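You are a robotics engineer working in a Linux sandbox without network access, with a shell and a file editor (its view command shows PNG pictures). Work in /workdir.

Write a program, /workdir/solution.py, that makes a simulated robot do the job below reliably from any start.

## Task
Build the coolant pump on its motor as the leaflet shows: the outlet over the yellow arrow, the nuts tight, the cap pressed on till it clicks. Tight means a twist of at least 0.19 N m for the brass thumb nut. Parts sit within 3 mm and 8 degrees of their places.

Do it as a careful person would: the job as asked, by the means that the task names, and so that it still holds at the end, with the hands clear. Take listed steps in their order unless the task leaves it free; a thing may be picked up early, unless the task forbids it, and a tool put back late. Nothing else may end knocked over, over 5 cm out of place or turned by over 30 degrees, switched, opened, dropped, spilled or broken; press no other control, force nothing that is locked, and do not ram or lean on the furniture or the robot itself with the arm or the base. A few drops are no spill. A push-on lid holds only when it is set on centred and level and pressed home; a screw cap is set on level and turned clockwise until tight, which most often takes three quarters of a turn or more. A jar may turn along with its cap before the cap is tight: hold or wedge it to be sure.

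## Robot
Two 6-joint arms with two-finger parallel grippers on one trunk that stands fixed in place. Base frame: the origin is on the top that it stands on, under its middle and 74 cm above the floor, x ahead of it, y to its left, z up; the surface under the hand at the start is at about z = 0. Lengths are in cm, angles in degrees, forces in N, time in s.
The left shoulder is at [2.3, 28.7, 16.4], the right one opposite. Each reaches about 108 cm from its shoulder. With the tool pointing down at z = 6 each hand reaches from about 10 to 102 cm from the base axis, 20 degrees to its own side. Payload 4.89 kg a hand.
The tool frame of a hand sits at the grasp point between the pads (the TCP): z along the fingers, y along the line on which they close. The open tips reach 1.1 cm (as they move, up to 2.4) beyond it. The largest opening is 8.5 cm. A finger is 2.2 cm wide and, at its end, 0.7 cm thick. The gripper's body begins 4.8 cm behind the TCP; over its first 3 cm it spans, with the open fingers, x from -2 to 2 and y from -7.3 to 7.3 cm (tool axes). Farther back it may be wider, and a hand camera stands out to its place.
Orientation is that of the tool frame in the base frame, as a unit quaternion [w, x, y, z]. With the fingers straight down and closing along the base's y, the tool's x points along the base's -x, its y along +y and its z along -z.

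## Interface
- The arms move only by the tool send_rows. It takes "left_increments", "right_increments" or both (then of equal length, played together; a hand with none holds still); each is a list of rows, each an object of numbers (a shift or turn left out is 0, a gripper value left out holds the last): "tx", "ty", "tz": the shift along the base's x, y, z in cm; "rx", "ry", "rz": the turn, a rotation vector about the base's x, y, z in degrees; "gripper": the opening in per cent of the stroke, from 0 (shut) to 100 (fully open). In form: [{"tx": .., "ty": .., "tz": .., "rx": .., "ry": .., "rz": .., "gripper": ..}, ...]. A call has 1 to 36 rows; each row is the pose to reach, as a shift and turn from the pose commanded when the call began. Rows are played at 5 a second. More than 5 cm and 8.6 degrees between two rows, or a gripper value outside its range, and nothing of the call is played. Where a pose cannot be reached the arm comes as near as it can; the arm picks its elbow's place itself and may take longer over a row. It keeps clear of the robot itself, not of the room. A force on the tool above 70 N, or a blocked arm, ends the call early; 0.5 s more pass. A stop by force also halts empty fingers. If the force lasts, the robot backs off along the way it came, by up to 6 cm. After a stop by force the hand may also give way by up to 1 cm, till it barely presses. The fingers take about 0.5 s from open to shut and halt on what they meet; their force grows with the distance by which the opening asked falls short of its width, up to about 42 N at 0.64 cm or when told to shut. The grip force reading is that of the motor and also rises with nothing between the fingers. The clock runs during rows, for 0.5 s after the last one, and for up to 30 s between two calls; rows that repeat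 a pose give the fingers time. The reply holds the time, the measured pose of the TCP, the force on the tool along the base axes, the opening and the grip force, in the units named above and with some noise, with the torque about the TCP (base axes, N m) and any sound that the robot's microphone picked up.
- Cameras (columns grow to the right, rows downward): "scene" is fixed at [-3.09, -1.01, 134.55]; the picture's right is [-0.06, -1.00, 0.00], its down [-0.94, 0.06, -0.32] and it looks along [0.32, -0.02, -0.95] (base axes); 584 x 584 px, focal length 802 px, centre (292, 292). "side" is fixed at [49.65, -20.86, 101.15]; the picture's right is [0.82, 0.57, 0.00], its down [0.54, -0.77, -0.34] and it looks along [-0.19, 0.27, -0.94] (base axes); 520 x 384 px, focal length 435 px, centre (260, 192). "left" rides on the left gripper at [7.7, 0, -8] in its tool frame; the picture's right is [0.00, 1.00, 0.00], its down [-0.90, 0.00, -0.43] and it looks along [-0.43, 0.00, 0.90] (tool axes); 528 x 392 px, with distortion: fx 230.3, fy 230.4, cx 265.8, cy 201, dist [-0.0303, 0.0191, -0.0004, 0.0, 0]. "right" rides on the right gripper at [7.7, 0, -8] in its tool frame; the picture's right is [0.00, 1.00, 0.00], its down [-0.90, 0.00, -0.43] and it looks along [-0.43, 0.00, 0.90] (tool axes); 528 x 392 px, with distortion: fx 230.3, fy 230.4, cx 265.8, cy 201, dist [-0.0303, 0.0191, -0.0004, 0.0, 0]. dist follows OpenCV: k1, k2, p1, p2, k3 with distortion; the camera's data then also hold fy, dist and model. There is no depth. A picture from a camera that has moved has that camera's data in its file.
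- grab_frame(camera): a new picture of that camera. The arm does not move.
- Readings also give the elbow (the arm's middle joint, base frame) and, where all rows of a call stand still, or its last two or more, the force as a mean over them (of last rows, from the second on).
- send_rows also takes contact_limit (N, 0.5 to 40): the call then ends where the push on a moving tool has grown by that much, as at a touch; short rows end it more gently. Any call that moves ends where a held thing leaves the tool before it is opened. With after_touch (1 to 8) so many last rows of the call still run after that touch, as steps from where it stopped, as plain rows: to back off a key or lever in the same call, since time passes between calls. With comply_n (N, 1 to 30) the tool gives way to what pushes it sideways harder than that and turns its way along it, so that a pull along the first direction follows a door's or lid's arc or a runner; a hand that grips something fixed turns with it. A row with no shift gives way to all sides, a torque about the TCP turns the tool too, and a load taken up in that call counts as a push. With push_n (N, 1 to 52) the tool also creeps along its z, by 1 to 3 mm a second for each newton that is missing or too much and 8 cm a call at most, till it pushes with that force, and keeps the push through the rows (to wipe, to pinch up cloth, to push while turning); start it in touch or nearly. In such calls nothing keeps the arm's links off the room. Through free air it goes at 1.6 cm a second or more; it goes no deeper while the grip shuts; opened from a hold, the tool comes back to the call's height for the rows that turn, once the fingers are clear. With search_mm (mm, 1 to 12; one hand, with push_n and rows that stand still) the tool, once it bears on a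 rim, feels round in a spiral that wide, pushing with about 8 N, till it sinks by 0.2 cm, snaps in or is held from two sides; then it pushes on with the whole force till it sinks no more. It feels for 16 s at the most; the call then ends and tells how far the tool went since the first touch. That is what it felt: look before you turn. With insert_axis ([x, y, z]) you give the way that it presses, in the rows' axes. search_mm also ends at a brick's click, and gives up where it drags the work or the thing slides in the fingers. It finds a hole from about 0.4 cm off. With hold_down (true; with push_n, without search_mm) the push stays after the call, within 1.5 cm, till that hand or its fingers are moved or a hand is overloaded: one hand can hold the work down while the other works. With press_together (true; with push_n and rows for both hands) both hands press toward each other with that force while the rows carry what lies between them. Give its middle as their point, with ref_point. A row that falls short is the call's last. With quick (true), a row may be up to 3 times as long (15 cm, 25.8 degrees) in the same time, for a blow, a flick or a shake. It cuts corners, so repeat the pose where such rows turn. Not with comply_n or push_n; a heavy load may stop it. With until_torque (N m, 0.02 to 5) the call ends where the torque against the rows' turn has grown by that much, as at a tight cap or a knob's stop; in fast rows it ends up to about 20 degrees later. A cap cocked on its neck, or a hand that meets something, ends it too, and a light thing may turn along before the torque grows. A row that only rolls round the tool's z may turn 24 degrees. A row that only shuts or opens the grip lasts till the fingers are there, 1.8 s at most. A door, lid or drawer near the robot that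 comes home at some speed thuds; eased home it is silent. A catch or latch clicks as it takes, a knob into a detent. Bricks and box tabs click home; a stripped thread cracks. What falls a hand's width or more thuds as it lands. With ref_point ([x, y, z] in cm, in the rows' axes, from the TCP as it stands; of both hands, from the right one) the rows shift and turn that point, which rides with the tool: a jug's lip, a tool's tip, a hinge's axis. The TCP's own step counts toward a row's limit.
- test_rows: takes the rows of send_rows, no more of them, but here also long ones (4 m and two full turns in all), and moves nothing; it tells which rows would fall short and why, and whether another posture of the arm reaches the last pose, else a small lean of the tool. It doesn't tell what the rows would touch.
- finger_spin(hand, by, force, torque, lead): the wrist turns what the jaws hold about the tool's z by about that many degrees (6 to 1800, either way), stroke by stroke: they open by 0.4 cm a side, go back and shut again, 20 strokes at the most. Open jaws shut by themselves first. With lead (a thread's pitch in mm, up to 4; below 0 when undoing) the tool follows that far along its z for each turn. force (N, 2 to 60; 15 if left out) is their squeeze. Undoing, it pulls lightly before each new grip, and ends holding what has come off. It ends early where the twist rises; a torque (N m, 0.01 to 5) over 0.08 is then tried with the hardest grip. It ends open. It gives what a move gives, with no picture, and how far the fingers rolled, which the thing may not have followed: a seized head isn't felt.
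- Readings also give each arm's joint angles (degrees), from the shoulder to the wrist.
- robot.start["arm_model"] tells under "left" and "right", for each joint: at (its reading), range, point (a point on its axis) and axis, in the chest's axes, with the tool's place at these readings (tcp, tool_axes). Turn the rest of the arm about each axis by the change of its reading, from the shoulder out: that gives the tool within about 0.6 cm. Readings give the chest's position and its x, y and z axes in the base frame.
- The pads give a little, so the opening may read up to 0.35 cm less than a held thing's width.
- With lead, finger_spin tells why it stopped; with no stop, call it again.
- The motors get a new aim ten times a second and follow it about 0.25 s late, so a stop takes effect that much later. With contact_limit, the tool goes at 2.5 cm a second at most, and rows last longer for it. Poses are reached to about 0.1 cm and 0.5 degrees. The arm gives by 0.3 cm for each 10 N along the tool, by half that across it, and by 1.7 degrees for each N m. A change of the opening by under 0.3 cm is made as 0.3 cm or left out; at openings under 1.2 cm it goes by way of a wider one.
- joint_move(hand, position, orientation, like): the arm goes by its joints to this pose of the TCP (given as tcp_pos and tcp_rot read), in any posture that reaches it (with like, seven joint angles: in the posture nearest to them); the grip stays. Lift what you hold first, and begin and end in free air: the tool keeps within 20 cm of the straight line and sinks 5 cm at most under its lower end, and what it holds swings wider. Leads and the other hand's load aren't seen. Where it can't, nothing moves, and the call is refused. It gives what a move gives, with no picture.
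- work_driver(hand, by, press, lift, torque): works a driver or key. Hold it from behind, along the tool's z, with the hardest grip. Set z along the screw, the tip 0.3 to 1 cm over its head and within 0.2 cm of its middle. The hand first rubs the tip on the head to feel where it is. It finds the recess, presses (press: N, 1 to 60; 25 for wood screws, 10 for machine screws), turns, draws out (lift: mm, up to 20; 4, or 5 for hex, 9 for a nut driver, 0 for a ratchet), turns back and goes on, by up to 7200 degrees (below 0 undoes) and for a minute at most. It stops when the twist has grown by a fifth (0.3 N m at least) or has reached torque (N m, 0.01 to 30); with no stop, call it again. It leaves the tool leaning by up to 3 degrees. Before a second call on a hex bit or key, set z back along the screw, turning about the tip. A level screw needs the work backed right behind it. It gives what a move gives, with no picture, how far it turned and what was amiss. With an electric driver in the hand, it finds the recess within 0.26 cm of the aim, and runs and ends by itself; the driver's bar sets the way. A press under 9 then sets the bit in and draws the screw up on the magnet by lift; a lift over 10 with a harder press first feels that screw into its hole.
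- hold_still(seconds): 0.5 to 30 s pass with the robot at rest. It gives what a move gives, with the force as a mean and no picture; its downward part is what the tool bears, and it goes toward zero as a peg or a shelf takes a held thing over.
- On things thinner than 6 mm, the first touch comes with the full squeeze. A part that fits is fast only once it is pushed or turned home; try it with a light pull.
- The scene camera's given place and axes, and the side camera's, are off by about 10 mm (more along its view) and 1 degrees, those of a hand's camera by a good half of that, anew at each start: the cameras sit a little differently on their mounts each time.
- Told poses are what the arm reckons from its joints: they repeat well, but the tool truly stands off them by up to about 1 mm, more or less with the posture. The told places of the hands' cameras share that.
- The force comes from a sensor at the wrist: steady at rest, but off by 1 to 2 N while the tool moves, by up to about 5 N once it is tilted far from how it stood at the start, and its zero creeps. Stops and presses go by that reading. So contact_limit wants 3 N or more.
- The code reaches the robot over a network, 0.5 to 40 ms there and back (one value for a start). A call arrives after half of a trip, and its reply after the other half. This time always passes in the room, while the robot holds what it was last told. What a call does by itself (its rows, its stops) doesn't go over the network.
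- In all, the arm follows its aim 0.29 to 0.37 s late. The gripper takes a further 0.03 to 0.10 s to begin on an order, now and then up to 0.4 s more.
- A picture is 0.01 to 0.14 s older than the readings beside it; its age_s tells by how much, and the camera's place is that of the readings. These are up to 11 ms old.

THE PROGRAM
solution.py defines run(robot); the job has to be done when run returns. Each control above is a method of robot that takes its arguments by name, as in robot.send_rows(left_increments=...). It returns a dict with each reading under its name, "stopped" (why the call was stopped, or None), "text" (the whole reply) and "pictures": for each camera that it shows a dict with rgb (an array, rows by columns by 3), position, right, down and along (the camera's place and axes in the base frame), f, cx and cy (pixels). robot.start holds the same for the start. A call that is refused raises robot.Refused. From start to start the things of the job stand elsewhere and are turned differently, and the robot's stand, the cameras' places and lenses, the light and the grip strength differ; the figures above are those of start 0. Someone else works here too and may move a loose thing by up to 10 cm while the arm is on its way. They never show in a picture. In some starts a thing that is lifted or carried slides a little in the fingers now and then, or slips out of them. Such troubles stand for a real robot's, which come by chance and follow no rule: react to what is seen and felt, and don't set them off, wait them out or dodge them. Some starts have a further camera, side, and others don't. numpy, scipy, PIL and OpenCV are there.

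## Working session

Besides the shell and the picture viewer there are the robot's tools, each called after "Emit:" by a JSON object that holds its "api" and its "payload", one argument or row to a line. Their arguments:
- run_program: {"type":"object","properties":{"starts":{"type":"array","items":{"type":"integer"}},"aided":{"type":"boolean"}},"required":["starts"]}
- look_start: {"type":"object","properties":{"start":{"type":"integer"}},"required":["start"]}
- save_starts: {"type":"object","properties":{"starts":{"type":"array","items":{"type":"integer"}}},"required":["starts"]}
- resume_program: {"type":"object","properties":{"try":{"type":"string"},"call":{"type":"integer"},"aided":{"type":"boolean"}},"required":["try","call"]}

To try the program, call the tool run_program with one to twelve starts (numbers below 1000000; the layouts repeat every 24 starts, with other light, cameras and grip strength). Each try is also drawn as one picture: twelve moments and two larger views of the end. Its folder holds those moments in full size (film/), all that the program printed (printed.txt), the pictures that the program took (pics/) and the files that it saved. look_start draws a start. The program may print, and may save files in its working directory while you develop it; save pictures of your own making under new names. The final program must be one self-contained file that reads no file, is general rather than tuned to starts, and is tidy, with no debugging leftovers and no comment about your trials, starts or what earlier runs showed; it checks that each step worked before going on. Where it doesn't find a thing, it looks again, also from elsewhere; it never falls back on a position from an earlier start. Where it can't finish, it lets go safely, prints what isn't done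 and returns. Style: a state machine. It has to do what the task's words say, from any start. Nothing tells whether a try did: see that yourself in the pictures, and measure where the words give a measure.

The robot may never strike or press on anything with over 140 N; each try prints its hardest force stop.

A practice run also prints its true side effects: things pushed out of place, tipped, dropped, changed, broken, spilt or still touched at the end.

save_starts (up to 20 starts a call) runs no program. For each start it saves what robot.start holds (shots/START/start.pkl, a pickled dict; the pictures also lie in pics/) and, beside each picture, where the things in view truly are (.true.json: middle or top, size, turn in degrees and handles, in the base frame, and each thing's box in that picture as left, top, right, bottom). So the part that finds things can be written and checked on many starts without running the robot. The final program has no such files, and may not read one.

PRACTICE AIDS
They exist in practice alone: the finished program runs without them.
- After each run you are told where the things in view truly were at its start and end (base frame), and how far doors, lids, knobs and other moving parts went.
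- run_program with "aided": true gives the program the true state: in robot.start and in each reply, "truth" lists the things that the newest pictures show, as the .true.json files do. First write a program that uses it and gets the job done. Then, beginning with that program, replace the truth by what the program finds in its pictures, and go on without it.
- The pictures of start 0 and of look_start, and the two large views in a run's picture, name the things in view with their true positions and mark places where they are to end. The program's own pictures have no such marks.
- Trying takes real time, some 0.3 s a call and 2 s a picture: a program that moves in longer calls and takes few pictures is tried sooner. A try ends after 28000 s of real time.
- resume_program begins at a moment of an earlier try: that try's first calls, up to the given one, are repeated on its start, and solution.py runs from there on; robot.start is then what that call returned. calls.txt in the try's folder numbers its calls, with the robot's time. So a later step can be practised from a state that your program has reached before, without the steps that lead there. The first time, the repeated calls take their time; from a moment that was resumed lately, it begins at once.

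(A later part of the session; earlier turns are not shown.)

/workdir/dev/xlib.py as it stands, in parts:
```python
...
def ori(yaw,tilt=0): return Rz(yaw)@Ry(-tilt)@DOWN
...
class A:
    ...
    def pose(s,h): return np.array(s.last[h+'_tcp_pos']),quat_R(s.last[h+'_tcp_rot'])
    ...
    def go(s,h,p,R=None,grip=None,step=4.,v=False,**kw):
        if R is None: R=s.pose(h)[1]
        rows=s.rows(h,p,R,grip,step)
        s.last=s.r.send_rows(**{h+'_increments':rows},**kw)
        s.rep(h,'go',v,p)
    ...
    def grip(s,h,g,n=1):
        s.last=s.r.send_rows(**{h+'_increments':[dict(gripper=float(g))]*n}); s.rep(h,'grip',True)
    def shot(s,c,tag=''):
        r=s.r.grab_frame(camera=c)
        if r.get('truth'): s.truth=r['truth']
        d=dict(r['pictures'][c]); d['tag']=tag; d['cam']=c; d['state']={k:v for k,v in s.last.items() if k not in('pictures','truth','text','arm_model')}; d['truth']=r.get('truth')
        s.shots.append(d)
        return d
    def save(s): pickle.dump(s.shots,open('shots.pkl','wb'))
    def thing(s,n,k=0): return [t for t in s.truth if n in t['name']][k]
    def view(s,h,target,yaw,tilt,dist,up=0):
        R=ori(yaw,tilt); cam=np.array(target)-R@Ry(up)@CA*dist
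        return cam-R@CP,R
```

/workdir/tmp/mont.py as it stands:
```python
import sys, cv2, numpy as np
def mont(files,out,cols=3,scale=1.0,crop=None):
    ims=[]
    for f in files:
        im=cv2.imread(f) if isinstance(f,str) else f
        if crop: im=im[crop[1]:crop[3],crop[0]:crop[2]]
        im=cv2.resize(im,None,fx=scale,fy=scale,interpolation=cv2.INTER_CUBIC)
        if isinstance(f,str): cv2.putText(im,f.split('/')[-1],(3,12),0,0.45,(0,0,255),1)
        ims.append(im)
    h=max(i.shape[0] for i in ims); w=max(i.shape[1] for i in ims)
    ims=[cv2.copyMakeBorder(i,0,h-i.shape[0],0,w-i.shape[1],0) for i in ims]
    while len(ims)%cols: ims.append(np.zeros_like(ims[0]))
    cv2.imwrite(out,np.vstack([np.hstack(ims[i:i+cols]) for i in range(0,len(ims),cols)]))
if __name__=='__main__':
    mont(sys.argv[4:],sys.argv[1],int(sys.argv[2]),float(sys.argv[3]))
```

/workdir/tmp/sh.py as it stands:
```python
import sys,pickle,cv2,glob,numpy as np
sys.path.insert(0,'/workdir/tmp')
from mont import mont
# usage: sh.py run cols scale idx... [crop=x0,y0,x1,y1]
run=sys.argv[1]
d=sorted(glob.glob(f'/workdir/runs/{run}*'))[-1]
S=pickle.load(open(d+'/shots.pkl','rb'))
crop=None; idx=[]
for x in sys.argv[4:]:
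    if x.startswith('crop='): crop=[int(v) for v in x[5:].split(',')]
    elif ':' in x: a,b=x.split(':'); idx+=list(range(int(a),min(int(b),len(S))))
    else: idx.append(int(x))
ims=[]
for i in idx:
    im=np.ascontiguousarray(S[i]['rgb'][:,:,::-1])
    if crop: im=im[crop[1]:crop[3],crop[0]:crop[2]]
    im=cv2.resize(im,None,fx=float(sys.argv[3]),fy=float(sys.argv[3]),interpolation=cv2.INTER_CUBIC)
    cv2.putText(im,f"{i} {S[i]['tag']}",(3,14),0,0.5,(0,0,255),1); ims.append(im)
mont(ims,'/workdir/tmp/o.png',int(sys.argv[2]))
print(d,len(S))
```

View /workdir/tmp/o.png

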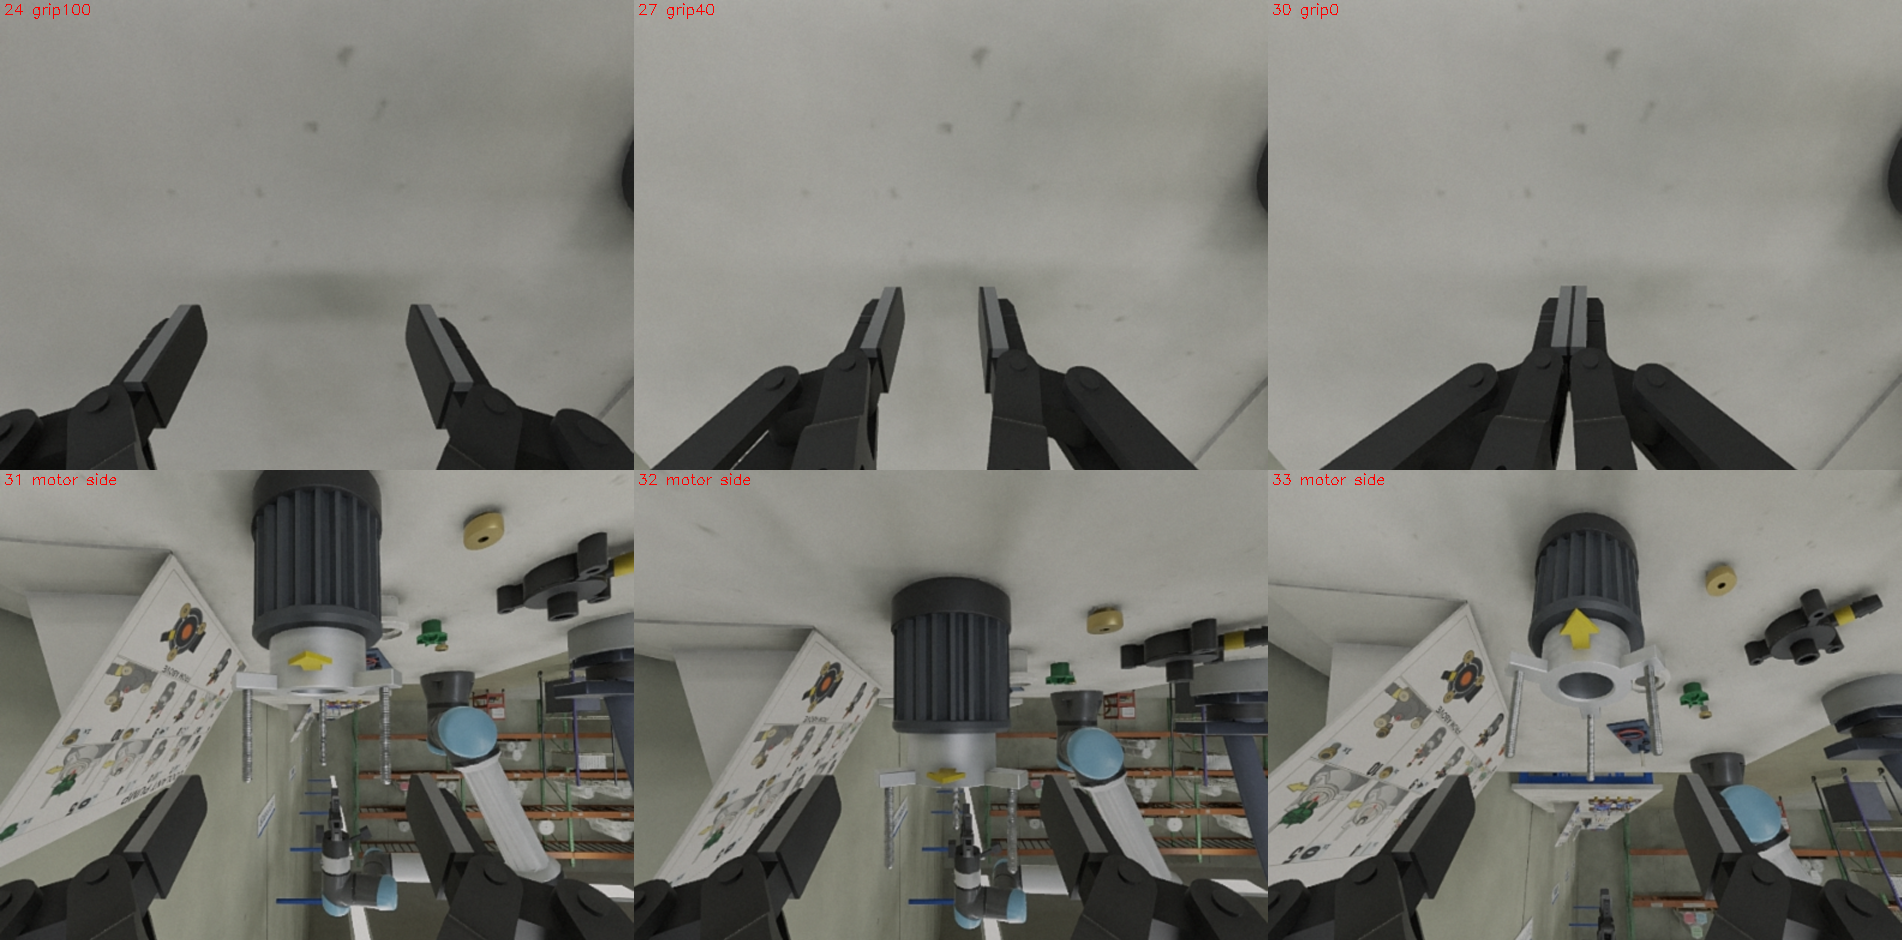

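```bash
cd /workdir; cat > dev/geo.py <<'E'
import numpy as np, cv2, pickle, glob
from scipy.spatial.transform import Rotation as Rot
from scipy.optimize import least_squares
def load(run): return pickle.load(open(sorted(glob.glob(f'/workdir/runs/{run}*'))[-1]+'/shots.pkl','rb'))
def camR(s):
    R=np.array([s['right'],s['down'],s['along']]).T
    u,_,v=np.linalg.svd(R); return u@v
def campose(s,cal):
    R=camR(s); return np.array(s['position'])+R@cal[:3], R@Rot.from_rotvec(np.radians(cal[3:6])).as_matrix()
def proj(s,P,cal):
    p,R=campose(s,cal); q=(np.asarray(P)-p)@R
    x=q[...,0]/q[...,2]; y=q[...,1]/q[...,2]
    k1,k2,p1,p2,k3=s.get('dist',np.zeros(5)); r2=x*x+y*y; g=1+k1*r2+k2*r2*r2+k3*r2**3
    xd=x*g+2*p1*x*y+p2*(r2+2*x*x); yd=y*g+p1*(r2+2*y*y)+2*p2*x*y
    return np.stack([s['f']*xd+s['cx'],s.get('fy',s['f'])*yd+s['cy']],-1)
def rays(s,uv,cal):
    p,R=campose(s,cal)
    K=np.array([[s['f'],0,s['cx']],[0,s.get('fy',s['f']),s['cy']],[0,0,1]])
    n=cv2.undistortPoints(np.asarray(uv,float).reshape(-1,1,2),K,np.array(s.get('dist',np.zeros(5)),float)).reshape(-1,2)
    d=np.c_[n,np.ones(len(n))]@R.T
    return p,d/np.linalg.norm(d,axis=1,keepdims=True)
def tri(obs):
    A=np.zeros((3,3)); b=np.zeros(3)
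    for p,d in obs:
        M=np.eye(3)-np.outer(d,d); A+=M; b+=M@p
    return np.linalg.solve(A,b)
E
cat > tmp/ba.py <<'E'
import sys; sys.path.insert(0,'/workdir/dev')
from geo import *
S=load(sys.argv[1])
out={}
for h in ('left','right'):
    V=[s for s in S if s['cam']==h and s['tag']=='cal']
    if not V: continue
    sift=cv2.SIFT_create(contrastThreshold=0.02,enable_precise_upscale=True)
    F=[]
    for s in V:
        g=cv2.cvtColor(s['rgb'],cv2.COLOR_RGB2GRAY)
        k,d=sift.detectAndCompute(g,None); F.append((np.array([x.pt for x in k]),d))
    bf=cv2.BFMatcher(); pairs=[]
    z=np.zeros(6)
    for i in range(len(V)):
        for j in range(i+1,len(V)):
            m=[a for a,b in bf.knnMatch(F[i][1],F[j][1],k=2) if a.distance<0.7*b.distance]
            if len(m)<10: continue
            ui=F[i][0][[a.queryIdx for a in m]]; uj=F[j][0][[a.trainIdx for a in m]]
            k=np.linalg.norm(ui-uj,axis=1)>3
            pairs.append((i,j,ui[k],uj[k]))
    def res(c):
        cal=c[:6]; r=[]
        for i,j,ui,uj in pairs:
            si=dict(V[i]); sj=dict(V[j])
            for s in(si,sj):
                s['cx']=s['cx']+c[6]; s['cy']=s['cy']+c[7]; s['f']=s['f']+c[8]; s['fy']=s['fy']+c[8]
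            p,d=rays(si,ui,cal); q,e=rays(sj,uj,cal)
            t=(q-p)/np.linalg.norm(q-p)
            n=np.cross(t,d); m=np.cross(t,e)
            r.append(230*np.sum(n*e,1)/np.sqrt((n*n).sum(1)+(m*m).sum(1)))
        return np.concatenate(r)
    for free in (6,9):
        x=np.zeros(free)
        for sc in (3,0.7,0.3):
            r=least_squares(lambda x:res(np.r_[x,np.zeros(9-free)]),x,loss='cauchy',f_scale=sc); x=r.x
        C=np.linalg.inv(r.jac.T@r.jac)*0.25**2
        print(h,np.round(x,3),'sd',np.round(np.sqrt(np.diag(C)),3),len(r.fun),'med',np.median(abs(r.fun)))
        if free==6: out[h]=x
pickle.dump(out,open(f'/workdir/tmp/cal_{sys.argv[1]}.pkl','wb'))
# nominal camera in the tool frame
for s in S[:30:6]:
    st=s['state']; h=s['cam']; q=st[h+'_tcp_rot']; R=Rot.from_quat([*q[1:],q[0]]).as_matrix()
    print(h,np.round(R.T@(s['position']-np.array(st[h+'_tcp_pos'])),3),np.round(R.T@s['along'],4),np.round(R.T@s['right'],4),s['age_s'])
E
python3 tmp/ba.py 005
```

```text
left [ 0.052 -0.386  0.176  0.328  0.41   0.459] sd [0.004 0.005 0.005 0.008 0.007 0.007] 13539 med 0.17902333167050655
left [ 0.027 -0.408  0.181  0.394  0.279  0.464 -0.796 -0.46  -0.037] sd [0.004 0.006 0.011 0.013 0.011 0.007 0.051 0.069 0.1  ] 13539 med 0.17047719817335588
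right [ 0.692 -0.252 -0.005 -0.076 -0.553  0.291] sd [0.005 0.005 0.006 0.009 0.009 0.008] 10862 med 0.20719472487745605
right [ 0.679 -0.285 -0.017  0.029 -0.644  0.298 -0.522 -0.702  0.141] sd [0.005 0.007 0.013 0.015 0.014 0.008 0.061 0.081 0.116] 10862 med 0.20147214329118135
left [ 7.66 -0.03 -7.91] [-4.309e-01 -9.000e-04  9.024e-01] [0.0016 1.     0.0018] 0.041
left [ 7.689 -0.038 -7.902] [-4.302e-01 -7.000e-04  9.027e-01] [0.001  1.     0.0012] 0.043
right [ 7.706e+00  4.000e-03 -7.985e+00] [-4.311e-01 -4.000e-04  9.023e-01] [3.e-04 1.e+00 6.e-04] 0.041
right [ 7.689e+00  5.000e-03 -7.956e+00] [-4.301e-01  2.000e-04  9.028e-01] [2.1e-03 1.0e+00 8.0e-04] 0.043
right [ 7.676  0.008 -7.945] [-4.307e-01 -7.000e-04  9.025e-01] [0.0011 1.     0.0012] 0.043
```

```bash
cd /workdir; sed -i "s/s\['f'\]\*xd+s\['cx'\],s.get('fy',s\['f'\])\*yd+s\['cy'\]/s['f']*xd+s['cx']-.5,s.get('fy',s['f'])*yd+s['cy']-.5/; s/\[s\['f'\],0,s\['cx'\]\],\[0,s.get('fy',s\['f'\]),s\['cy'\]\]/[s['f'],0,s['cx']-.5],[0,s.get('fy',s['f']),s['cy']-.5]/" dev/geo.py; python3 tmp/ba.py 005 | head -4; cat > tmp/c.py <<'E'
import sys; sys.path.insert(0,'/workdir/dev')
from geo import *
S=load('005')
for s in S[:28]:
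    st=s['state']; h=s['cam']; q=st[h+'_tcp_rot']; R=Rot.from_quat([*q[1:],q[0]]).as_matrix()
    d=s['position']-np.array(st[h+'_tcp_pos'])
    print(h,st[h+'_tcp_pos'],np.round(R.T@d,3),np.round(d-R@[7.7,0,-8],2),np.round(R.T@s['along'],4),np.round(R.T@s['right'],4),s['age_s'])
for i in range(0,24,3):
    st=pickle.load(open(f'shots/{i}/start.pkl','rb'))
    for h in('left','right'):
        s=st['pictures'][h];q=st[h+'_tcp_rot']; R=Rot.from_quat([*q[1:],q[0]]).as_matrix()
        d=s['position']-np.array(st[h+'_tcp_pos']); print(i,h,np.round(R.T@d,3),np.round(R.T@s['along'],4),s['f'],s['cx'],s['cy'],s['dist'])
E
python3 tmp/c.py
```

```text
left [ 0.036 -0.41   0.175  0.398  0.328  0.462] sd [0.004 0.005 0.005 0.008 0.008 0.007] 13539 med 0.17201647371908194
left [ 0.027 -0.408  0.181  0.394  0.279  0.464 -0.296  0.04  -0.037] sd [0.004 0.006 0.011 0.013 0.011 0.007 0.051 0.069 0.1  ] 13539 med 0.1704770908651529
right [ 0.679 -0.274 -0.002  0.001 -0.639  0.297] sd [0.005 0.005 0.005 0.009 0.009 0.008] 10862 med 0.20152961687591153
right [ 0.679 -0.285 -0.017  0.029 -0.644  0.298 -0.022 -0.202  0.141] sd [0.005 0.007 0.013 0.015 0.014 0.008 0.061 0.081 0.116] 10862 med 0.20147171382994933
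left [54.0, 0.02, 32.01] [ 7.66 -0.03 -7.91] [ 0.04 -0.03 -0.09] [-4.309e-01 -9.000e-04  9.024e-01] [0.0016 1.     0.0018] 0.041
left [54.0, 0.01, 32.0] [ 7.686 -0.046 -7.92 ] [ 0.04 -0.02 -0.08] [-4.303e-01 -6.000e-04  9.028e-01] [5.e-04 1.e+00 9.e-04] 0.042
left [54.0, 0.0, 31.98] [ 7.73  -0.028 -7.91 ] [ 0.03 -0.03 -0.09] [-4.297e-01  4.000e-04  9.030e-01] [-0.e+00  1.e+00 -4.e-04] 0.045
left [54.0, -0.02, 32.01] [ 7.644  0.016 -7.94 ] [ 0.05 -0.03 -0.06] [-0.4298 -0.0011  0.9029] [5.0e-04 1.0e+00 1.4e-03] 0.03
left [54.0, -0.03, 31.99] [ 7.679  0.057 -7.921] [ 0.06 -0.02 -0.08] [-4.310e-01 -9.000e-04  9.023e-01] [-1.e-04  1.e+00  1.e-03] 0.031
left [53.98, -0.03, 32.1] [ 7.683 -0.016 -7.881] [ 0.06 -0.02 -0.11] [-4.305e-01 -6.000e-04  9.026e-01] [0.0011 1.     0.0011] 0.045
left [54.04, 0.04, 21.95] [ 7.689 -0.038 -7.902] [ 0.04 -0.04 -0.09] [-4.302e-01 -7.000e-04  9.027e-01] [0.001  1.     0.0012] 0.043
left [53.96, 0.02, 22.02] [ 7.64 -0.01 -7.92] [ 0.06 -0.01 -0.08] [-0.4295 -0.0015  0.9031] [1.0e-04 1.0e+00 1.7e-03] 0.041
left [54.01, 8.03, 21.93] [ 7.632e+00 -1.000e-03 -7.904e+00] [ 0.07 -0.04 -0.08] [-4.308e-01 -8.000e-04  9.025e-01] [7.0e-04 1.0e+00 1.2e-03] 0.05
left [53.95, -8.09, 24.08] [ 7.683 -0.063 -7.918] [ 0.06 -0.04 -0.08] [-4.299e-01 -4.000e-04  9.029e-01] [0.0019 1.     0.0014] 0.052
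left [58.02, 0.07, 29.94] [ 7.618 -0.022 -7.947] [ 0.07 -0.02 -0.07] [-0.4299 -0.0019  0.903 ] [5.0e-04 1.0e+00 2.3e-03] 0.051
left [56.0, -0.01, 26.02] [ 7.688e+00 -1.000e-03 -7.914e+00] [ 0.06 -0.   -0.06] [-0.4304 -0.0012  0.9026] [6.0e-04 1.0e+00 1.6e-03] 0.029
right [53.96, 0.02, 31.99] [ 7.706e+00  4.000e-03 -7.985e+00] [-0.01  0.   -0.02] [-4.311e-01 -4.000e-04  9.023e-01] [3.e-04 1.e+00 6.e-04] 0.041
right [54.01, -0.0, 31.96] [ 7.673 -0.016 -8.016] [0.03 0.01 0.02] [-4.282e-01 -2.000e-04  9.037e-01] [0.0017 1.     0.001 ] 0.042
right [54.01, -0.01, 32.08] [ 7.68  -0.016 -7.97 ] [ 0.02  0.02 -0.03] [-4.295e-01  2.000e-04  9.031e-01] [9.e-04 1.e+00 1.e-04] 0.032
right [54.01, 0.01, 32.03] [ 7.694  0.017 -7.986] [ 0.02  0.01 -0.01] [-4.309e-01 -1.000e-04  9.023e-01] [-1.e-04  1.e+00  2.e-04] 0.05
right [54.01, 0.02, 31.95] [ 7.719  0.018 -7.991] [ 0.02  0.02 -0.01] [-4.312e-01  1.000e-04  9.022e-01] [1.4e-03 1.0e+00 5.0e-04] 0.05
right [53.97, -0.02, 31.97] [ 7.657  0.023 -7.987] [0.05 0.02 0.  ] [-4.299e-01  5.000e-04  9.029e-01] [2.4e-03 1.0e+00 6.0e-04] 0.045
right [54.02, -0.01, 22.07] [ 7.689e+00  5.000e-03 -7.956e+00] [ 0.03  0.01 -0.04] [-4.301e-01  2.000e-04  9.028e-01] [2.1e-03 1.0e+00 8.0e-04] 0.043
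right [53.94, 0.05, 22.01] [ 7.678 -0.01  -7.961] [ 0.02 -0.01 -0.04] [-4.303e-01 -4.000e-04  9.027e-01] [0.0029 1.     0.0019] 0.051
right [54.05, 8.0, 21.98] [ 7.706  0.025 -7.971] [ 0.01  0.02 -0.03] [-4.315e-01 -4.000e-04  9.021e-01] [0.003  1.     0.0018] 0.05
right [54.0, -8.07, 24.01] [ 7.663  0.041 -7.973] [ 0.01  0.06 -0.02] [-0.4287 -0.002   0.9034] [6.0e-04 1.0e+00 2.6e-03] 0.028
right [57.98, 0.06, 30.0] [ 7.682e+00  1.000e-03 -7.999e+00] [ 0.02  0.   -0.01] [-4.305e-01 -5.000e-04  9.025e-01] [4.e-04 1.e+00 6.e-04] 0.028
right [56.02, -0.01, 25.96] [ 7.672  0.011 -7.965] [ 0.04  0.01 -0.01] [-4.309e-01  9.000e-04  9.023e-01] [ 8.e-04  1.e+00 -6.e-04] 0.039
right [50.04, -41.99, 5.98] [ 7.676  0.008 -7.945] [ 0.02  0.01 -0.06] [-4.307e-01 -7.000e-04  9.025e-01] [0.0011 1.     0.0012] 0.043
right [49.98, -42.04, 6.02] [ 7.68   0.012 -7.98 ] [ 0.02  0.01 -0.02] [-0.4308 -0.0017  0.9024] [8.0e-04 1.0e+00 2.3e-03] 0.032
right [49.99, -41.92, 6.06] [ 7.68   0.038 -7.98 ] [ 0.02  0.04 -0.02] [-4.311e-01 -4.000e-04  9.023e-01] [1.e-03 1.e+00 9.e-04] 0.048
right [49.97, -42.05, 5.94] [ 7.654  0.048 -7.966] [ 0.05  0.05 -0.03] [-4.304e-01 -9.000e-04  9.027e-01] [0.0012 1.     0.0015] 0.041
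0 left [ 7.65 -0.04 -7.93] [-4.309e-01 -9.000e-04  9.025e-01] 230.3 265.8 201.0 [-0.0303  0.0191 -0.0004  0.      0.    ]
0 right [ 7.706  0.04  -7.995] [-4.312e-01 -7.000e-04  9.022e-01] 230.3 265.8 201.0 [-0.0303  0.0191 -0.0004  0.      0.    ]
3 left [ 7.62  0.05 -7.95] [-0.4295  0.0015  0.903 ] 230.3 265.8 201.0 [-0.0303  0.0191 -0.0004  0.      0.    ]
3 right [ 7.686  0.03  -7.955] [-4.311e-01  7.000e-04  9.022e-01] 230.3 265.8 201.0 [-0.0303  0.0191 -0.0004  0.      0.    ]
6 left [ 7.776  0.054 -7.885] [-4.313e-01 -3.000e-04  9.022e-01] 230.3 265.8 201.0 [-0.0303  0.0191 -0.0004  0.      0.    ]
6 right [ 7.72  0.03 -8.  ] [-0.4309 -0.0012  0.9025] 230.3 265.8 201.0 [-0.0303  0.0191 -0.0004  0.      0.    ]
9 left [ 7.7    0.025 -7.92 ] [-0.4307  0.0014  0.9025] 230.3 265.8 201.0 [-0.0303  0.0191 -0.0004  0.      0.    ]
9 right [ 7.62e+00  6.00e-03 -7.75e+00] [-4.316e-01  5.000e-04  9.020e-01] 230.3 265.8 201.0 [-0.0303  0.0191 -0.0004  0.      0.    ]
12 left [ 7.726 -0.04  -7.895] [-4.299e-01 -7.000e-04  9.029e-01] 230.3 265.8 201.0 [-0.0303  0.0191 -0.0004  0.      0.    ]
12 right [ 7.67  -0.016 -7.97 ] [-4.285e-01  9.000e-04  9.035e-01] 230.3 265.8 201.0 [-0.0303  0.0191 -0.0004  0.      0.    ]
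15 left [ 7.72 -0.03 -7.91] [-4.298e-01  6.000e-04  9.029e-01] 230.3 265.8 201.0 [-0.0303  0.0191 -0.0004  0.      0.    ]
15 right [ 7.69 -0.01 -7.97] [-0.4302  0.001   0.9028] 230.3 265.8 201.0 [-0.0303  0.0191 -0.0004  0.      0.    ]
18 left [ 7.69  0.   -7.91] [-0.4294  0.0016  0.9031] 230.3 265.8 201.0 [-0.0303  0.0191 -0.0004  0.      0.    ]
18 right [ 7.68  0.02 -7.97] [-0.4287  0.0012  0.9035] 230.3 265.8 201.0 [-0.0303  0.0191 -0.0004  0.      0.    ]
21 left [ 7.63 -0.02 -7.93] [-4.311e-01  6.000e-04  9.023e-01] 230.3 265.8 201.0 [-0.0303  0.0191 -0.0004  0.      0.    ]
21 right [ 7.78  0.01 -7.92] [-4.315e-01  1.000e-04  9.021e-01] 230.3 265.8 201.0 [-0.0303  0.0191 -0.0004  0.      0.    ]
```

```bash
cd /workdir; sed "s/^out={}/out={}\nCT=np.array([[0,1,0],[-0.9027,0,-0.4303],[-0.4303,0,0.9027]]).T\nfor s in S:\n    s['position']=np.array(s['state'][s['cam']+'_tcp_pos'])+camR(s)@CT.T@[7.7,0,-8]/; s/cal_{/calT_{/" tmp/ba.py > tmp/ba2.py; python3 tmp/ba2.py 005 | head -4
cat > solution.py <<'E'
import sys; sys.path.insert(0,'/workdir/dev')
from xlib import *
def reach(w): return 2.43-5.7+np.sqrt(5.7**2-(w/2-0.6)**2)
def run(robot):
    a=A(robot)
    L,R='left','right'
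    a.go(R,[40,-25,34],ori(90,0))
    a.go(R,[35,-18,30],ori(90,65))
    for nm,w,tip,yaw in [('rear',5.0,3.3,0),('front',2.0,3.3,0),('impeller',4.2,1.7,0),('strainer',2.2,1.4,0),('nut',2.4,0.6,0),('spindle',0.8,4.8,-68),('ring',1.8,1.3,22),('seal',5.7,1.2,22),('cap',2.8,0.9,0)]:
        a.shot('scene')
        c=np.array(a.thing(nm)['centre'])
        g=min(100,(w+2)/8.5*100)
        a.go(L,[c[0],c[1],24],ori(yaw),grip=g)
        a.go(L,[c[0],c[1],tip+reach(w)+3],ori(yaw)); a.shot(L,nm+' pre')
        c=np.array(a.thing(nm)['centre'])
        a.go(L,[c[0],c[1],tip+reach(w)+3],ori(yaw))
        a.go(L,[c[0],c[1],tip+reach(w)],ori(yaw),step=1,contact_limit=10)
        a.grip(L,0 if nm!='seal' else 5.55/8.5*100,2); a.shot(L,nm+' held')
        p,_=a.pose(L)
        a.go(L,p+[0,0,3],step=1)
        a.go(L,[c[0],c[1],24]); a.shot(L,nm+' lifted')
        tp=np.array([35,0,30.])
        a.go(L,tp,ori(0))
        for tilt,d in ((64.5,14.5),(90,14.5)):
            q,RR=a.view(R,tp-[0,0,3],90,tilt,d,up=12 if tilt<70 else 0)
            q,RR=a.view(R,tp-[0,0,3],90,tilt,d+1.5)
            a.go(R,q,RR); a.shot(R,nm+' side')
        a.go(R,[35,-18,30],ori(90,65))
        a.go(L,[c[0],c[1],24],ori(yaw))
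        a.go(L,p+[0,0,3]); a.go(L,p+[0,0,0.05],step=0.5,contact_limit=5)
        a.grip(L,g,1)
        a.go(L,[c[0],c[1],24],ori(yaw))
        a.save()
E
```

```text
left [ 0.048 -0.414  0.175  0.374  0.317  0.522] sd [0.004 0.005 0.005 0.008 0.008 0.007] 13539 med 0.17185032823127946
left [ 0.045 -0.395  0.17   0.322  0.291  0.524 -0.142  0.362  0.082] sd [0.004 0.006 0.012 0.013 0.012 0.007 0.051 0.069 0.102] 13539 med 0.1707505399547709
right [ 0.702 -0.299  0.061 -0.022 -0.672  0.351] sd [0.005 0.005 0.005 0.009 0.009 0.007] 10862 med 0.1902157393078444
right [ 0.701 -0.312  0.066  0.019 -0.678  0.352 -0.033 -0.273 -0.054] sd [0.005 0.007 0.013 0.015 0.014 0.007 0.061 0.078 0.114] 10862 med 0.1894605789346468
```

Emit:
{"api": "run_program", "payload": {
  "starts": [0],
  "aided": true
}}

```text
start 0: the program ran to its end; ended at 228 s after 200 calls; force stops 1, the hardest at 103 N; side effects: none; picture: runs/006_start0/film.png
truly, at the start (base frame, cm): pump motor middle [44.3, -22.5, 8.9], turned -116.0 degrees; white rear casing middle [36.2, -8.8, 2.1], turned -138.0 degrees; ceramic spindle middle [30.8, 26.5, 3.4], turned -68.0 degrees; carbon thrust ring middle [30.6, 21.6, 1.7], turned -68.0 degrees; carbon thrust ring middle [34.5, 23.2, 1.7], turned -68.0 degrees; green impeller middle [27.5, -1.5, 1.5], turned 87.0 degrees; red casing seal middle [34.9, 16.3, 1.6], turned -68.0 degrees; black front casing middle [20.2, -16.2, 2.3], turned -163.0 degrees; brass inlet strainer middle [23.0, 5.8, 1.1], turned -51.0 degrees; brass thumb nut middle [44.5, -6.0, 0.8], turned -74.0 degrees; brass thumb nut middle [31.7, -21.7, 0.8], turned 28.0 degrees; brass thumb nut middle [21.8, -29.4, 0.8], turned -66.0 degrees; orange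 inlet cap middle [44.9, 0.2, 0.9], turned -149.0 degrees; pump leaflet middle [67.5, 0.9, 13.3], turned -97.0 degrees; pump parts board middle [32.3, 22.8, 1.1], turned -68.0 degrees
truly, at the end (base frame, cm): pump motor middle [44.3, -22.5, 8.9], turned -116.0 degrees; white rear casing middle [36.2, -8.9, 2.1], turned -138.0 degrees; ceramic spindle middle [30.7, 26.6, 3.4], turned -68.0 degrees; carbon thrust ring middle [30.7, 21.6, 1.6], turned -68.0 degrees; carbon thrust ring middle [34.5, 23.2, 1.7], turned -68.0 degrees; green impeller middle [27.6, -1.4, 1.5], turned 87.0 degrees; red casing seal middle [34.8, 16.6, 1.6], turned -68.0 degrees; black front casing middle [20.2, -17.4, 2.3], turned -163.0 degrees; brass inlet strainer middle [23.0, 5.8, 1.1], turned -50.0 degrees; brass thumb nut middle [44.4, -6.0, 0.8], turned -73.0 degrees; brass thumb nut middle [31.7, -21.7, 0.8], turned 28.0 degrees; brass thumb nut middle [21.8, -29.4, 0.8], turned -66.0 degrees; orange inlet cap middle [45.0, 0.2, 0.9], turned -148.0 degrees; pump leaflet middle [67.5, 0.9, 13.3], turned -97.0 degrees; pump parts board middle [32.3, 22.8, 1.1], turned -68.0 degrees
, 0.3] T [0.0, 0.11, 0.02] w 5.54 0.0
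grip left t 201.9 stop None [34.91, 16.39, 3.16] want None F [0.5, -0.1, 0.4] T [0.0, 0.11, 0.02] w 7.75 0.0
left joints allow a turn about the tool's z of: [210.0, -130.0] | stops so far: 1, the hardest at 103 N
go left t 203.7 stop None [34.84, 16.42, 23.98] want [34.9, 16.4, 24.0] F [0.5, 0.1, -1.3] T [-0.03, 0.11, 0.01] w 7.75 0.1
go left t 205.4 stop None [44.92, 0.17, 24.0] want [44.9, 0.2, 24.0] F [0.6, 0.7, -0.3] T [-0.13, 0.12, 0.0] w 4.75 0.1
go left t 207.1 stop None [44.9, 0.2, 6.25] want [44.9, 0.2, 6.27] F [0.2, 0.2, 0.3] T [-0.03, 0.04, 0.03] w 4.75 0.0
go left t 207.9 stop None [44.9, 0.22, 6.36] want [44.9, 0.2, 6.27] F [0.1, 0.1, -0.2] T [-0.03, 0.03, 0.02] w 4.75 0.1
go left t 209.8 stop None [44.94, 0.2, 3.23] want [44.9, 0.2, 3.27] F [0.3, -0.1, 0.3] T [0.01, 0.07, 0.03] w 4.75 0.0
grip left t 211.1 stop None [44.93, 0.2, 3.24] want None F [0.0, 0.0, 0.5] T [0.0, 0.04, 0.03] w 2.71 41.6
left joints allow a turn about the tool's z of: [200.0, -140.0] | stops so far: 1, the hardest at 103 N
go left t 212.3 stop None [44.94, 0.2, 6.26] want [44.93, 0.2, 6.24] F [0.1, 0.3, -0.9] T [-0.05, 0.03, 0.0] w 2.71 41.9
go left t 214.0 stop None [44.87, 0.23, 24.01] want [44.9, 0.2, 24.0] F [0.5, 0.2, -1.1] T [-0.02, 0.1, 0.0] w 2.71 41.8
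go left t 215.2 stop None [35.04, -0.04, 30.0] want [35.0, 0.0, 30.0] F [0.7, 0.2, -1.0] T [-0.03, 0.14, 0.01] w 2.71 41.3
go right t 216.7 stop None [34.99, -5.52, 30.51] want [35.0, -5.47, 30.52] F [1.8, 0.8, 1.4] T [-0.2, 0.19, 0.28] w 8.51 0.1
go right t 218.5 stop None [35.03, -6.41, 27.91] want [35.0, -6.45, 27.82] F [2.7, 0.5, 1.3] T [-0.16, 0.15, 0.48] w 8.51 0.0
go right t 220.0 stop None [34.96, -18.03, 29.89] want [35, -18, 30] F [1.2, 1.0, 1.0] T [-0.18, 0.17, 0.21] w 8.51 0.0
go left t 221.3 stop None [44.86, 0.22, 23.98] want [44.9, 0.2, 24.0] F [0.2, 0.0, -0.3] T [-0.03, 0.04, 0.02] w 2.71 42.1
go left t 222.9 stop None [44.89, 0.17, 6.19] want [44.93, 0.2, 6.24] F [0.1, 0.1, 0.0] T [-0.02, 0.02, 0.03] w 2.71 42.2
go left t 224.8 stop None [44.96, 0.17, 3.34] want [44.93, 0.2, 3.29] F [0.5, -0.2, 0.5] T [0.01, 0.08, 0.02] w 2.71 41.5
grip left t 225.8 stop None [44.96, 0.17, 3.34] want None F [0.8, -0.2, 0.5] T [0.01, 0.13, 0.03] w 4.79 0.0
left joints allow a turn about the tool's z of: [200.0, -140.0] | stops so far: 1, the hardest at 103 N
go left t 227.7 stop None [44.86, 0.25, 24.0] want [44.9, 0.2, 24.0] F [0.2, 0.0, -0.7] T [-0.02, 0.05, 0.01] w 4.79 0.0
```

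```bash
cd /workdir; d=$(ls -d runs/* | tail -1); grep -v '^left joints\|^right joints' $d/printed.txt | grep -v "^go.*stop None" | cut -c1-220;  python3 tmp/sh.py $(basename $d) 6 1.9 $(for i in 0 1 2 3 4 5 6 7 8; do echo $((i*6+4)) $((i*6+5)); done) crop=180,120,345,290
```

```text
grip left t 14.2 stop None [36.17, -8.88, 5.74] want None F [-1.4, 1.9, 9.8] T [-0.08, 0.05, 0.0] w 4.75 41.6
grip left t 28.5 stop None [36.15, -8.86, 5.83] want None F [-0.2, 0.1, 0.4] T [-0.05, 0.0, 0.02] w 7.0 0.0
go left t 31.5 stop stopped in row 5 (right hand): the force on the tool passed its limit at 103 N (the readings are from after the stop) (hand on the other arm); the commanded pose is now the measured one [29.48, -12.1,
go left t 35.8 stop stopped in row 4 (left hand): the force on the tool changed by as much as was asked; the commanded pose now lies on the row's line, as far along as the tool got [20.23, -16.15, 6.85] want [20.2, -16.2
grip left t 37.3 stop None [20.22, -16.15, 6.99] want None F [0.4, 1.5, 4.3] T [-0.07, 0.1, 0.01] w 0.0 31.9
go left t 38.2 stop stopped in row 3 (left hand): the held thing left the tool; the commanded pose is now the measured one [20.2, -16.15, 9.12] want [20.22, -16.15, 9.99] F [0.1, 0.6, -0.8] T [-0.09, 0.04, -0.01] w 0.0 3
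grip left t 52.4 stop None [20.18, -16.15, 7.02] want None F [0.2, 0.2, -0.1] T [-0.04, 0.05, 0.02] w 3.99 0.0
grip left t 61.5 stop None [27.5, -1.51, 3.9] want None F [-0.1, 0.0, -0.1] T [-0.02, 0.01, 0.01] w 4.19 41.6
grip left t 76.3 stop None [27.52, -1.5, 3.97] want None F [0.0, 0.2, 0.3] T [-0.03, 0.0, 0.01] w 6.24 0.0
grip left t 85.0 stop None [22.97, 5.8, 3.8] want None F [0.2, 0.0, 0.1] T [0.01, 0.04, 0.01] w 2.11 42.0
grip left t 99.7 stop None [22.99, 5.73, 3.83] want None F [0.1, 0.2, 0.4] T [-0.02, 0.04, 0.01] w 4.16 0.1
grip left t 109.3 stop None [44.48, -5.99, 3.01] want None F [-0.4, 0.0, 0.6] T [0.0, 0.0, 0.0] w 2.41 42.1
grip left t 124.2 stop None [44.43, -6.0, 3.06] want None F [0.3, 0.0, 0.2] T [-0.01, 0.05, 0.02] w 4.39 0.1
grip left t 134.0 stop None [30.75, 26.45, 7.18] want None F [-0.1, 0.0, 0.4] T [0.0, 0.01, 0.01] w 0.79 41.9
grip left t 151.1 stop None [30.74, 26.49, 7.18] want None F [0.0, -0.2, 0.1] T [0.01, 0.04, 0.02] w 2.84 0.0
grip left t 161.7 stop None [30.62, 21.6, 3.69] want None F [0.0, -0.1, 0.1] T [0.02, 0.03, 0.03] w 1.82 42.2
grip left t 177.7 stop None [30.64, 21.56, 3.76] want None F [0.1, 0.3, 0.0] T [-0.04, 0.04, 0.04] w 3.76 0.0
grip left t 186.3 stop None [34.85, 16.42, 3.15] want None F [0.3, 0.3, -0.1] T [-0.03, 0.07, 0.02] w 5.61 0.0
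grip left t 201.9 stop None [34.91, 16.39, 3.16] want None F [0.5, -0.1, 0.4] T [0.0, 0.11, 0.02] w 7.75 0.0
grip left t 211.1 stop None [44.93, 0.2, 3.24] want None F [0.0, 0.0, 0.5] T [0.0, 0.04, 0.03] w 2.71 41.6
grip left t 225.8 stop None [44.96, 0.17, 3.34] want None F [0.8, -0.2, 0.5] T [0.01, 0.13, 0.03] w 4.79 0.0
/workdir/runs/006_start0 54
```

View /workdir/tmp/o.png

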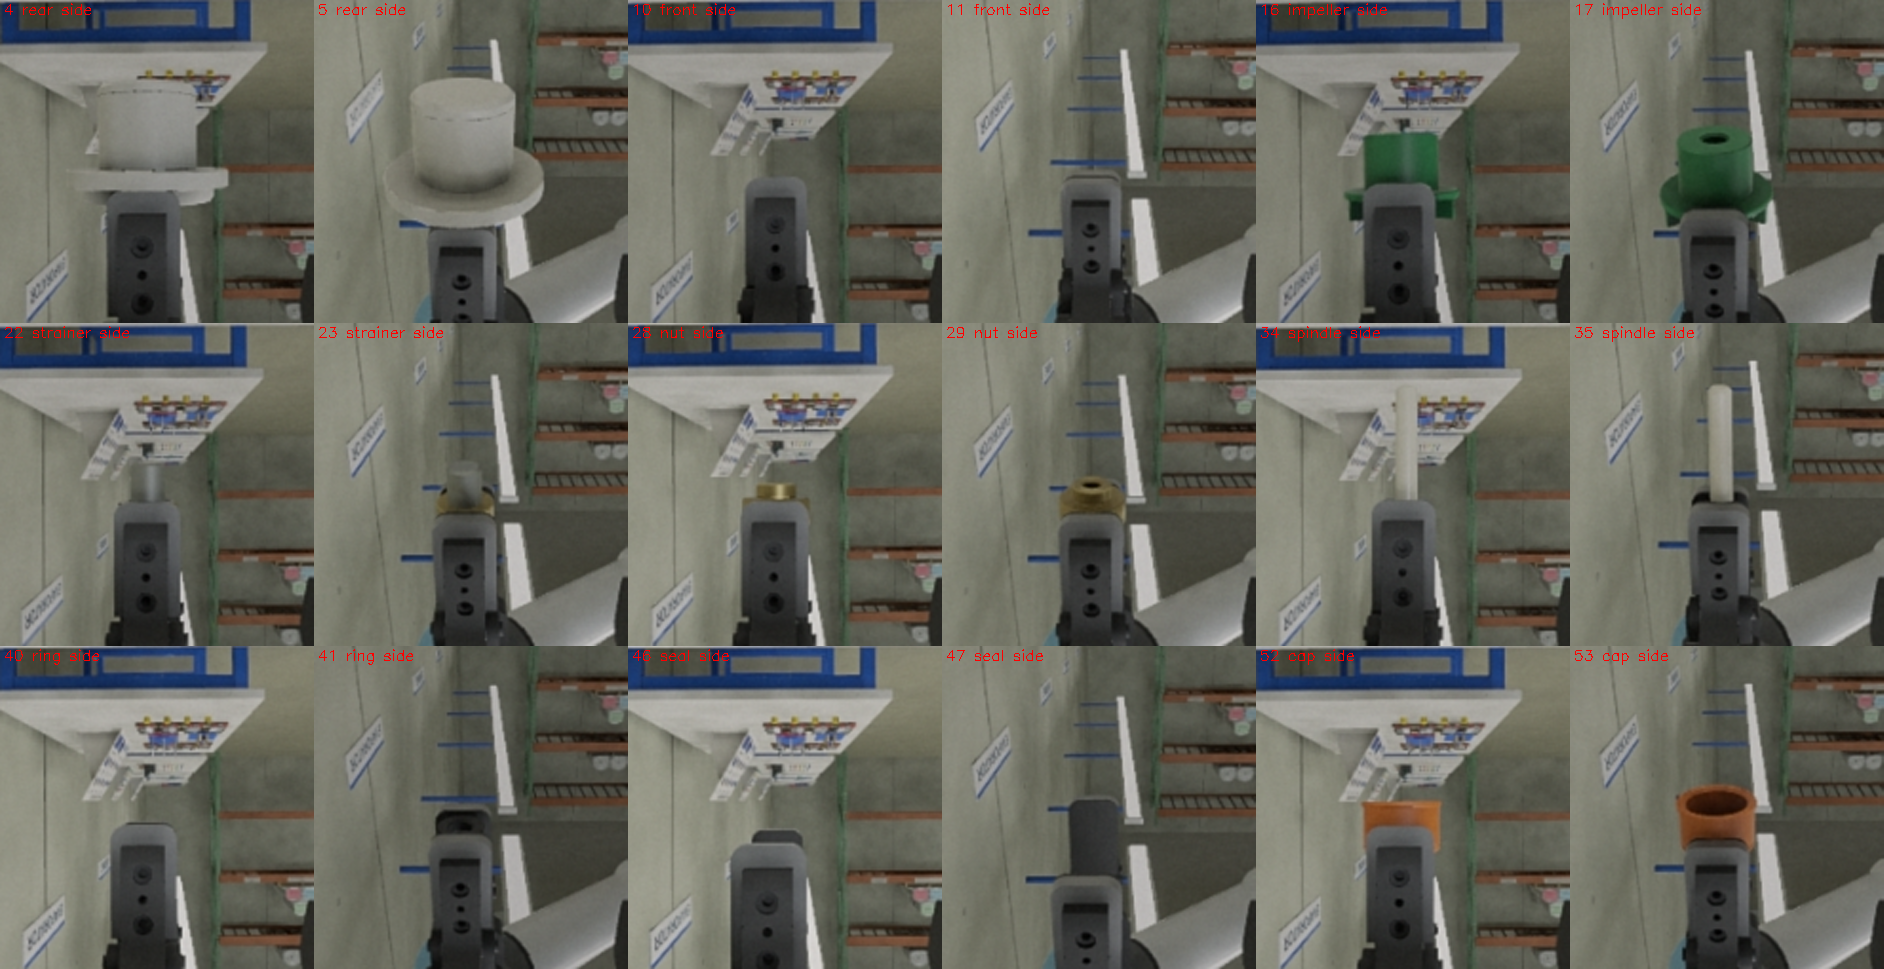

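```bash
cd /workdir; python3 tmp/sh.py 006 6 1.75 $(for i in 0 1 2 3 4 5 6 7 8; do echo $((i*6+2)) $((i*6+3)); done) crop=175,175,355,355
```

```text
/workdir/runs/006_start0 54
```

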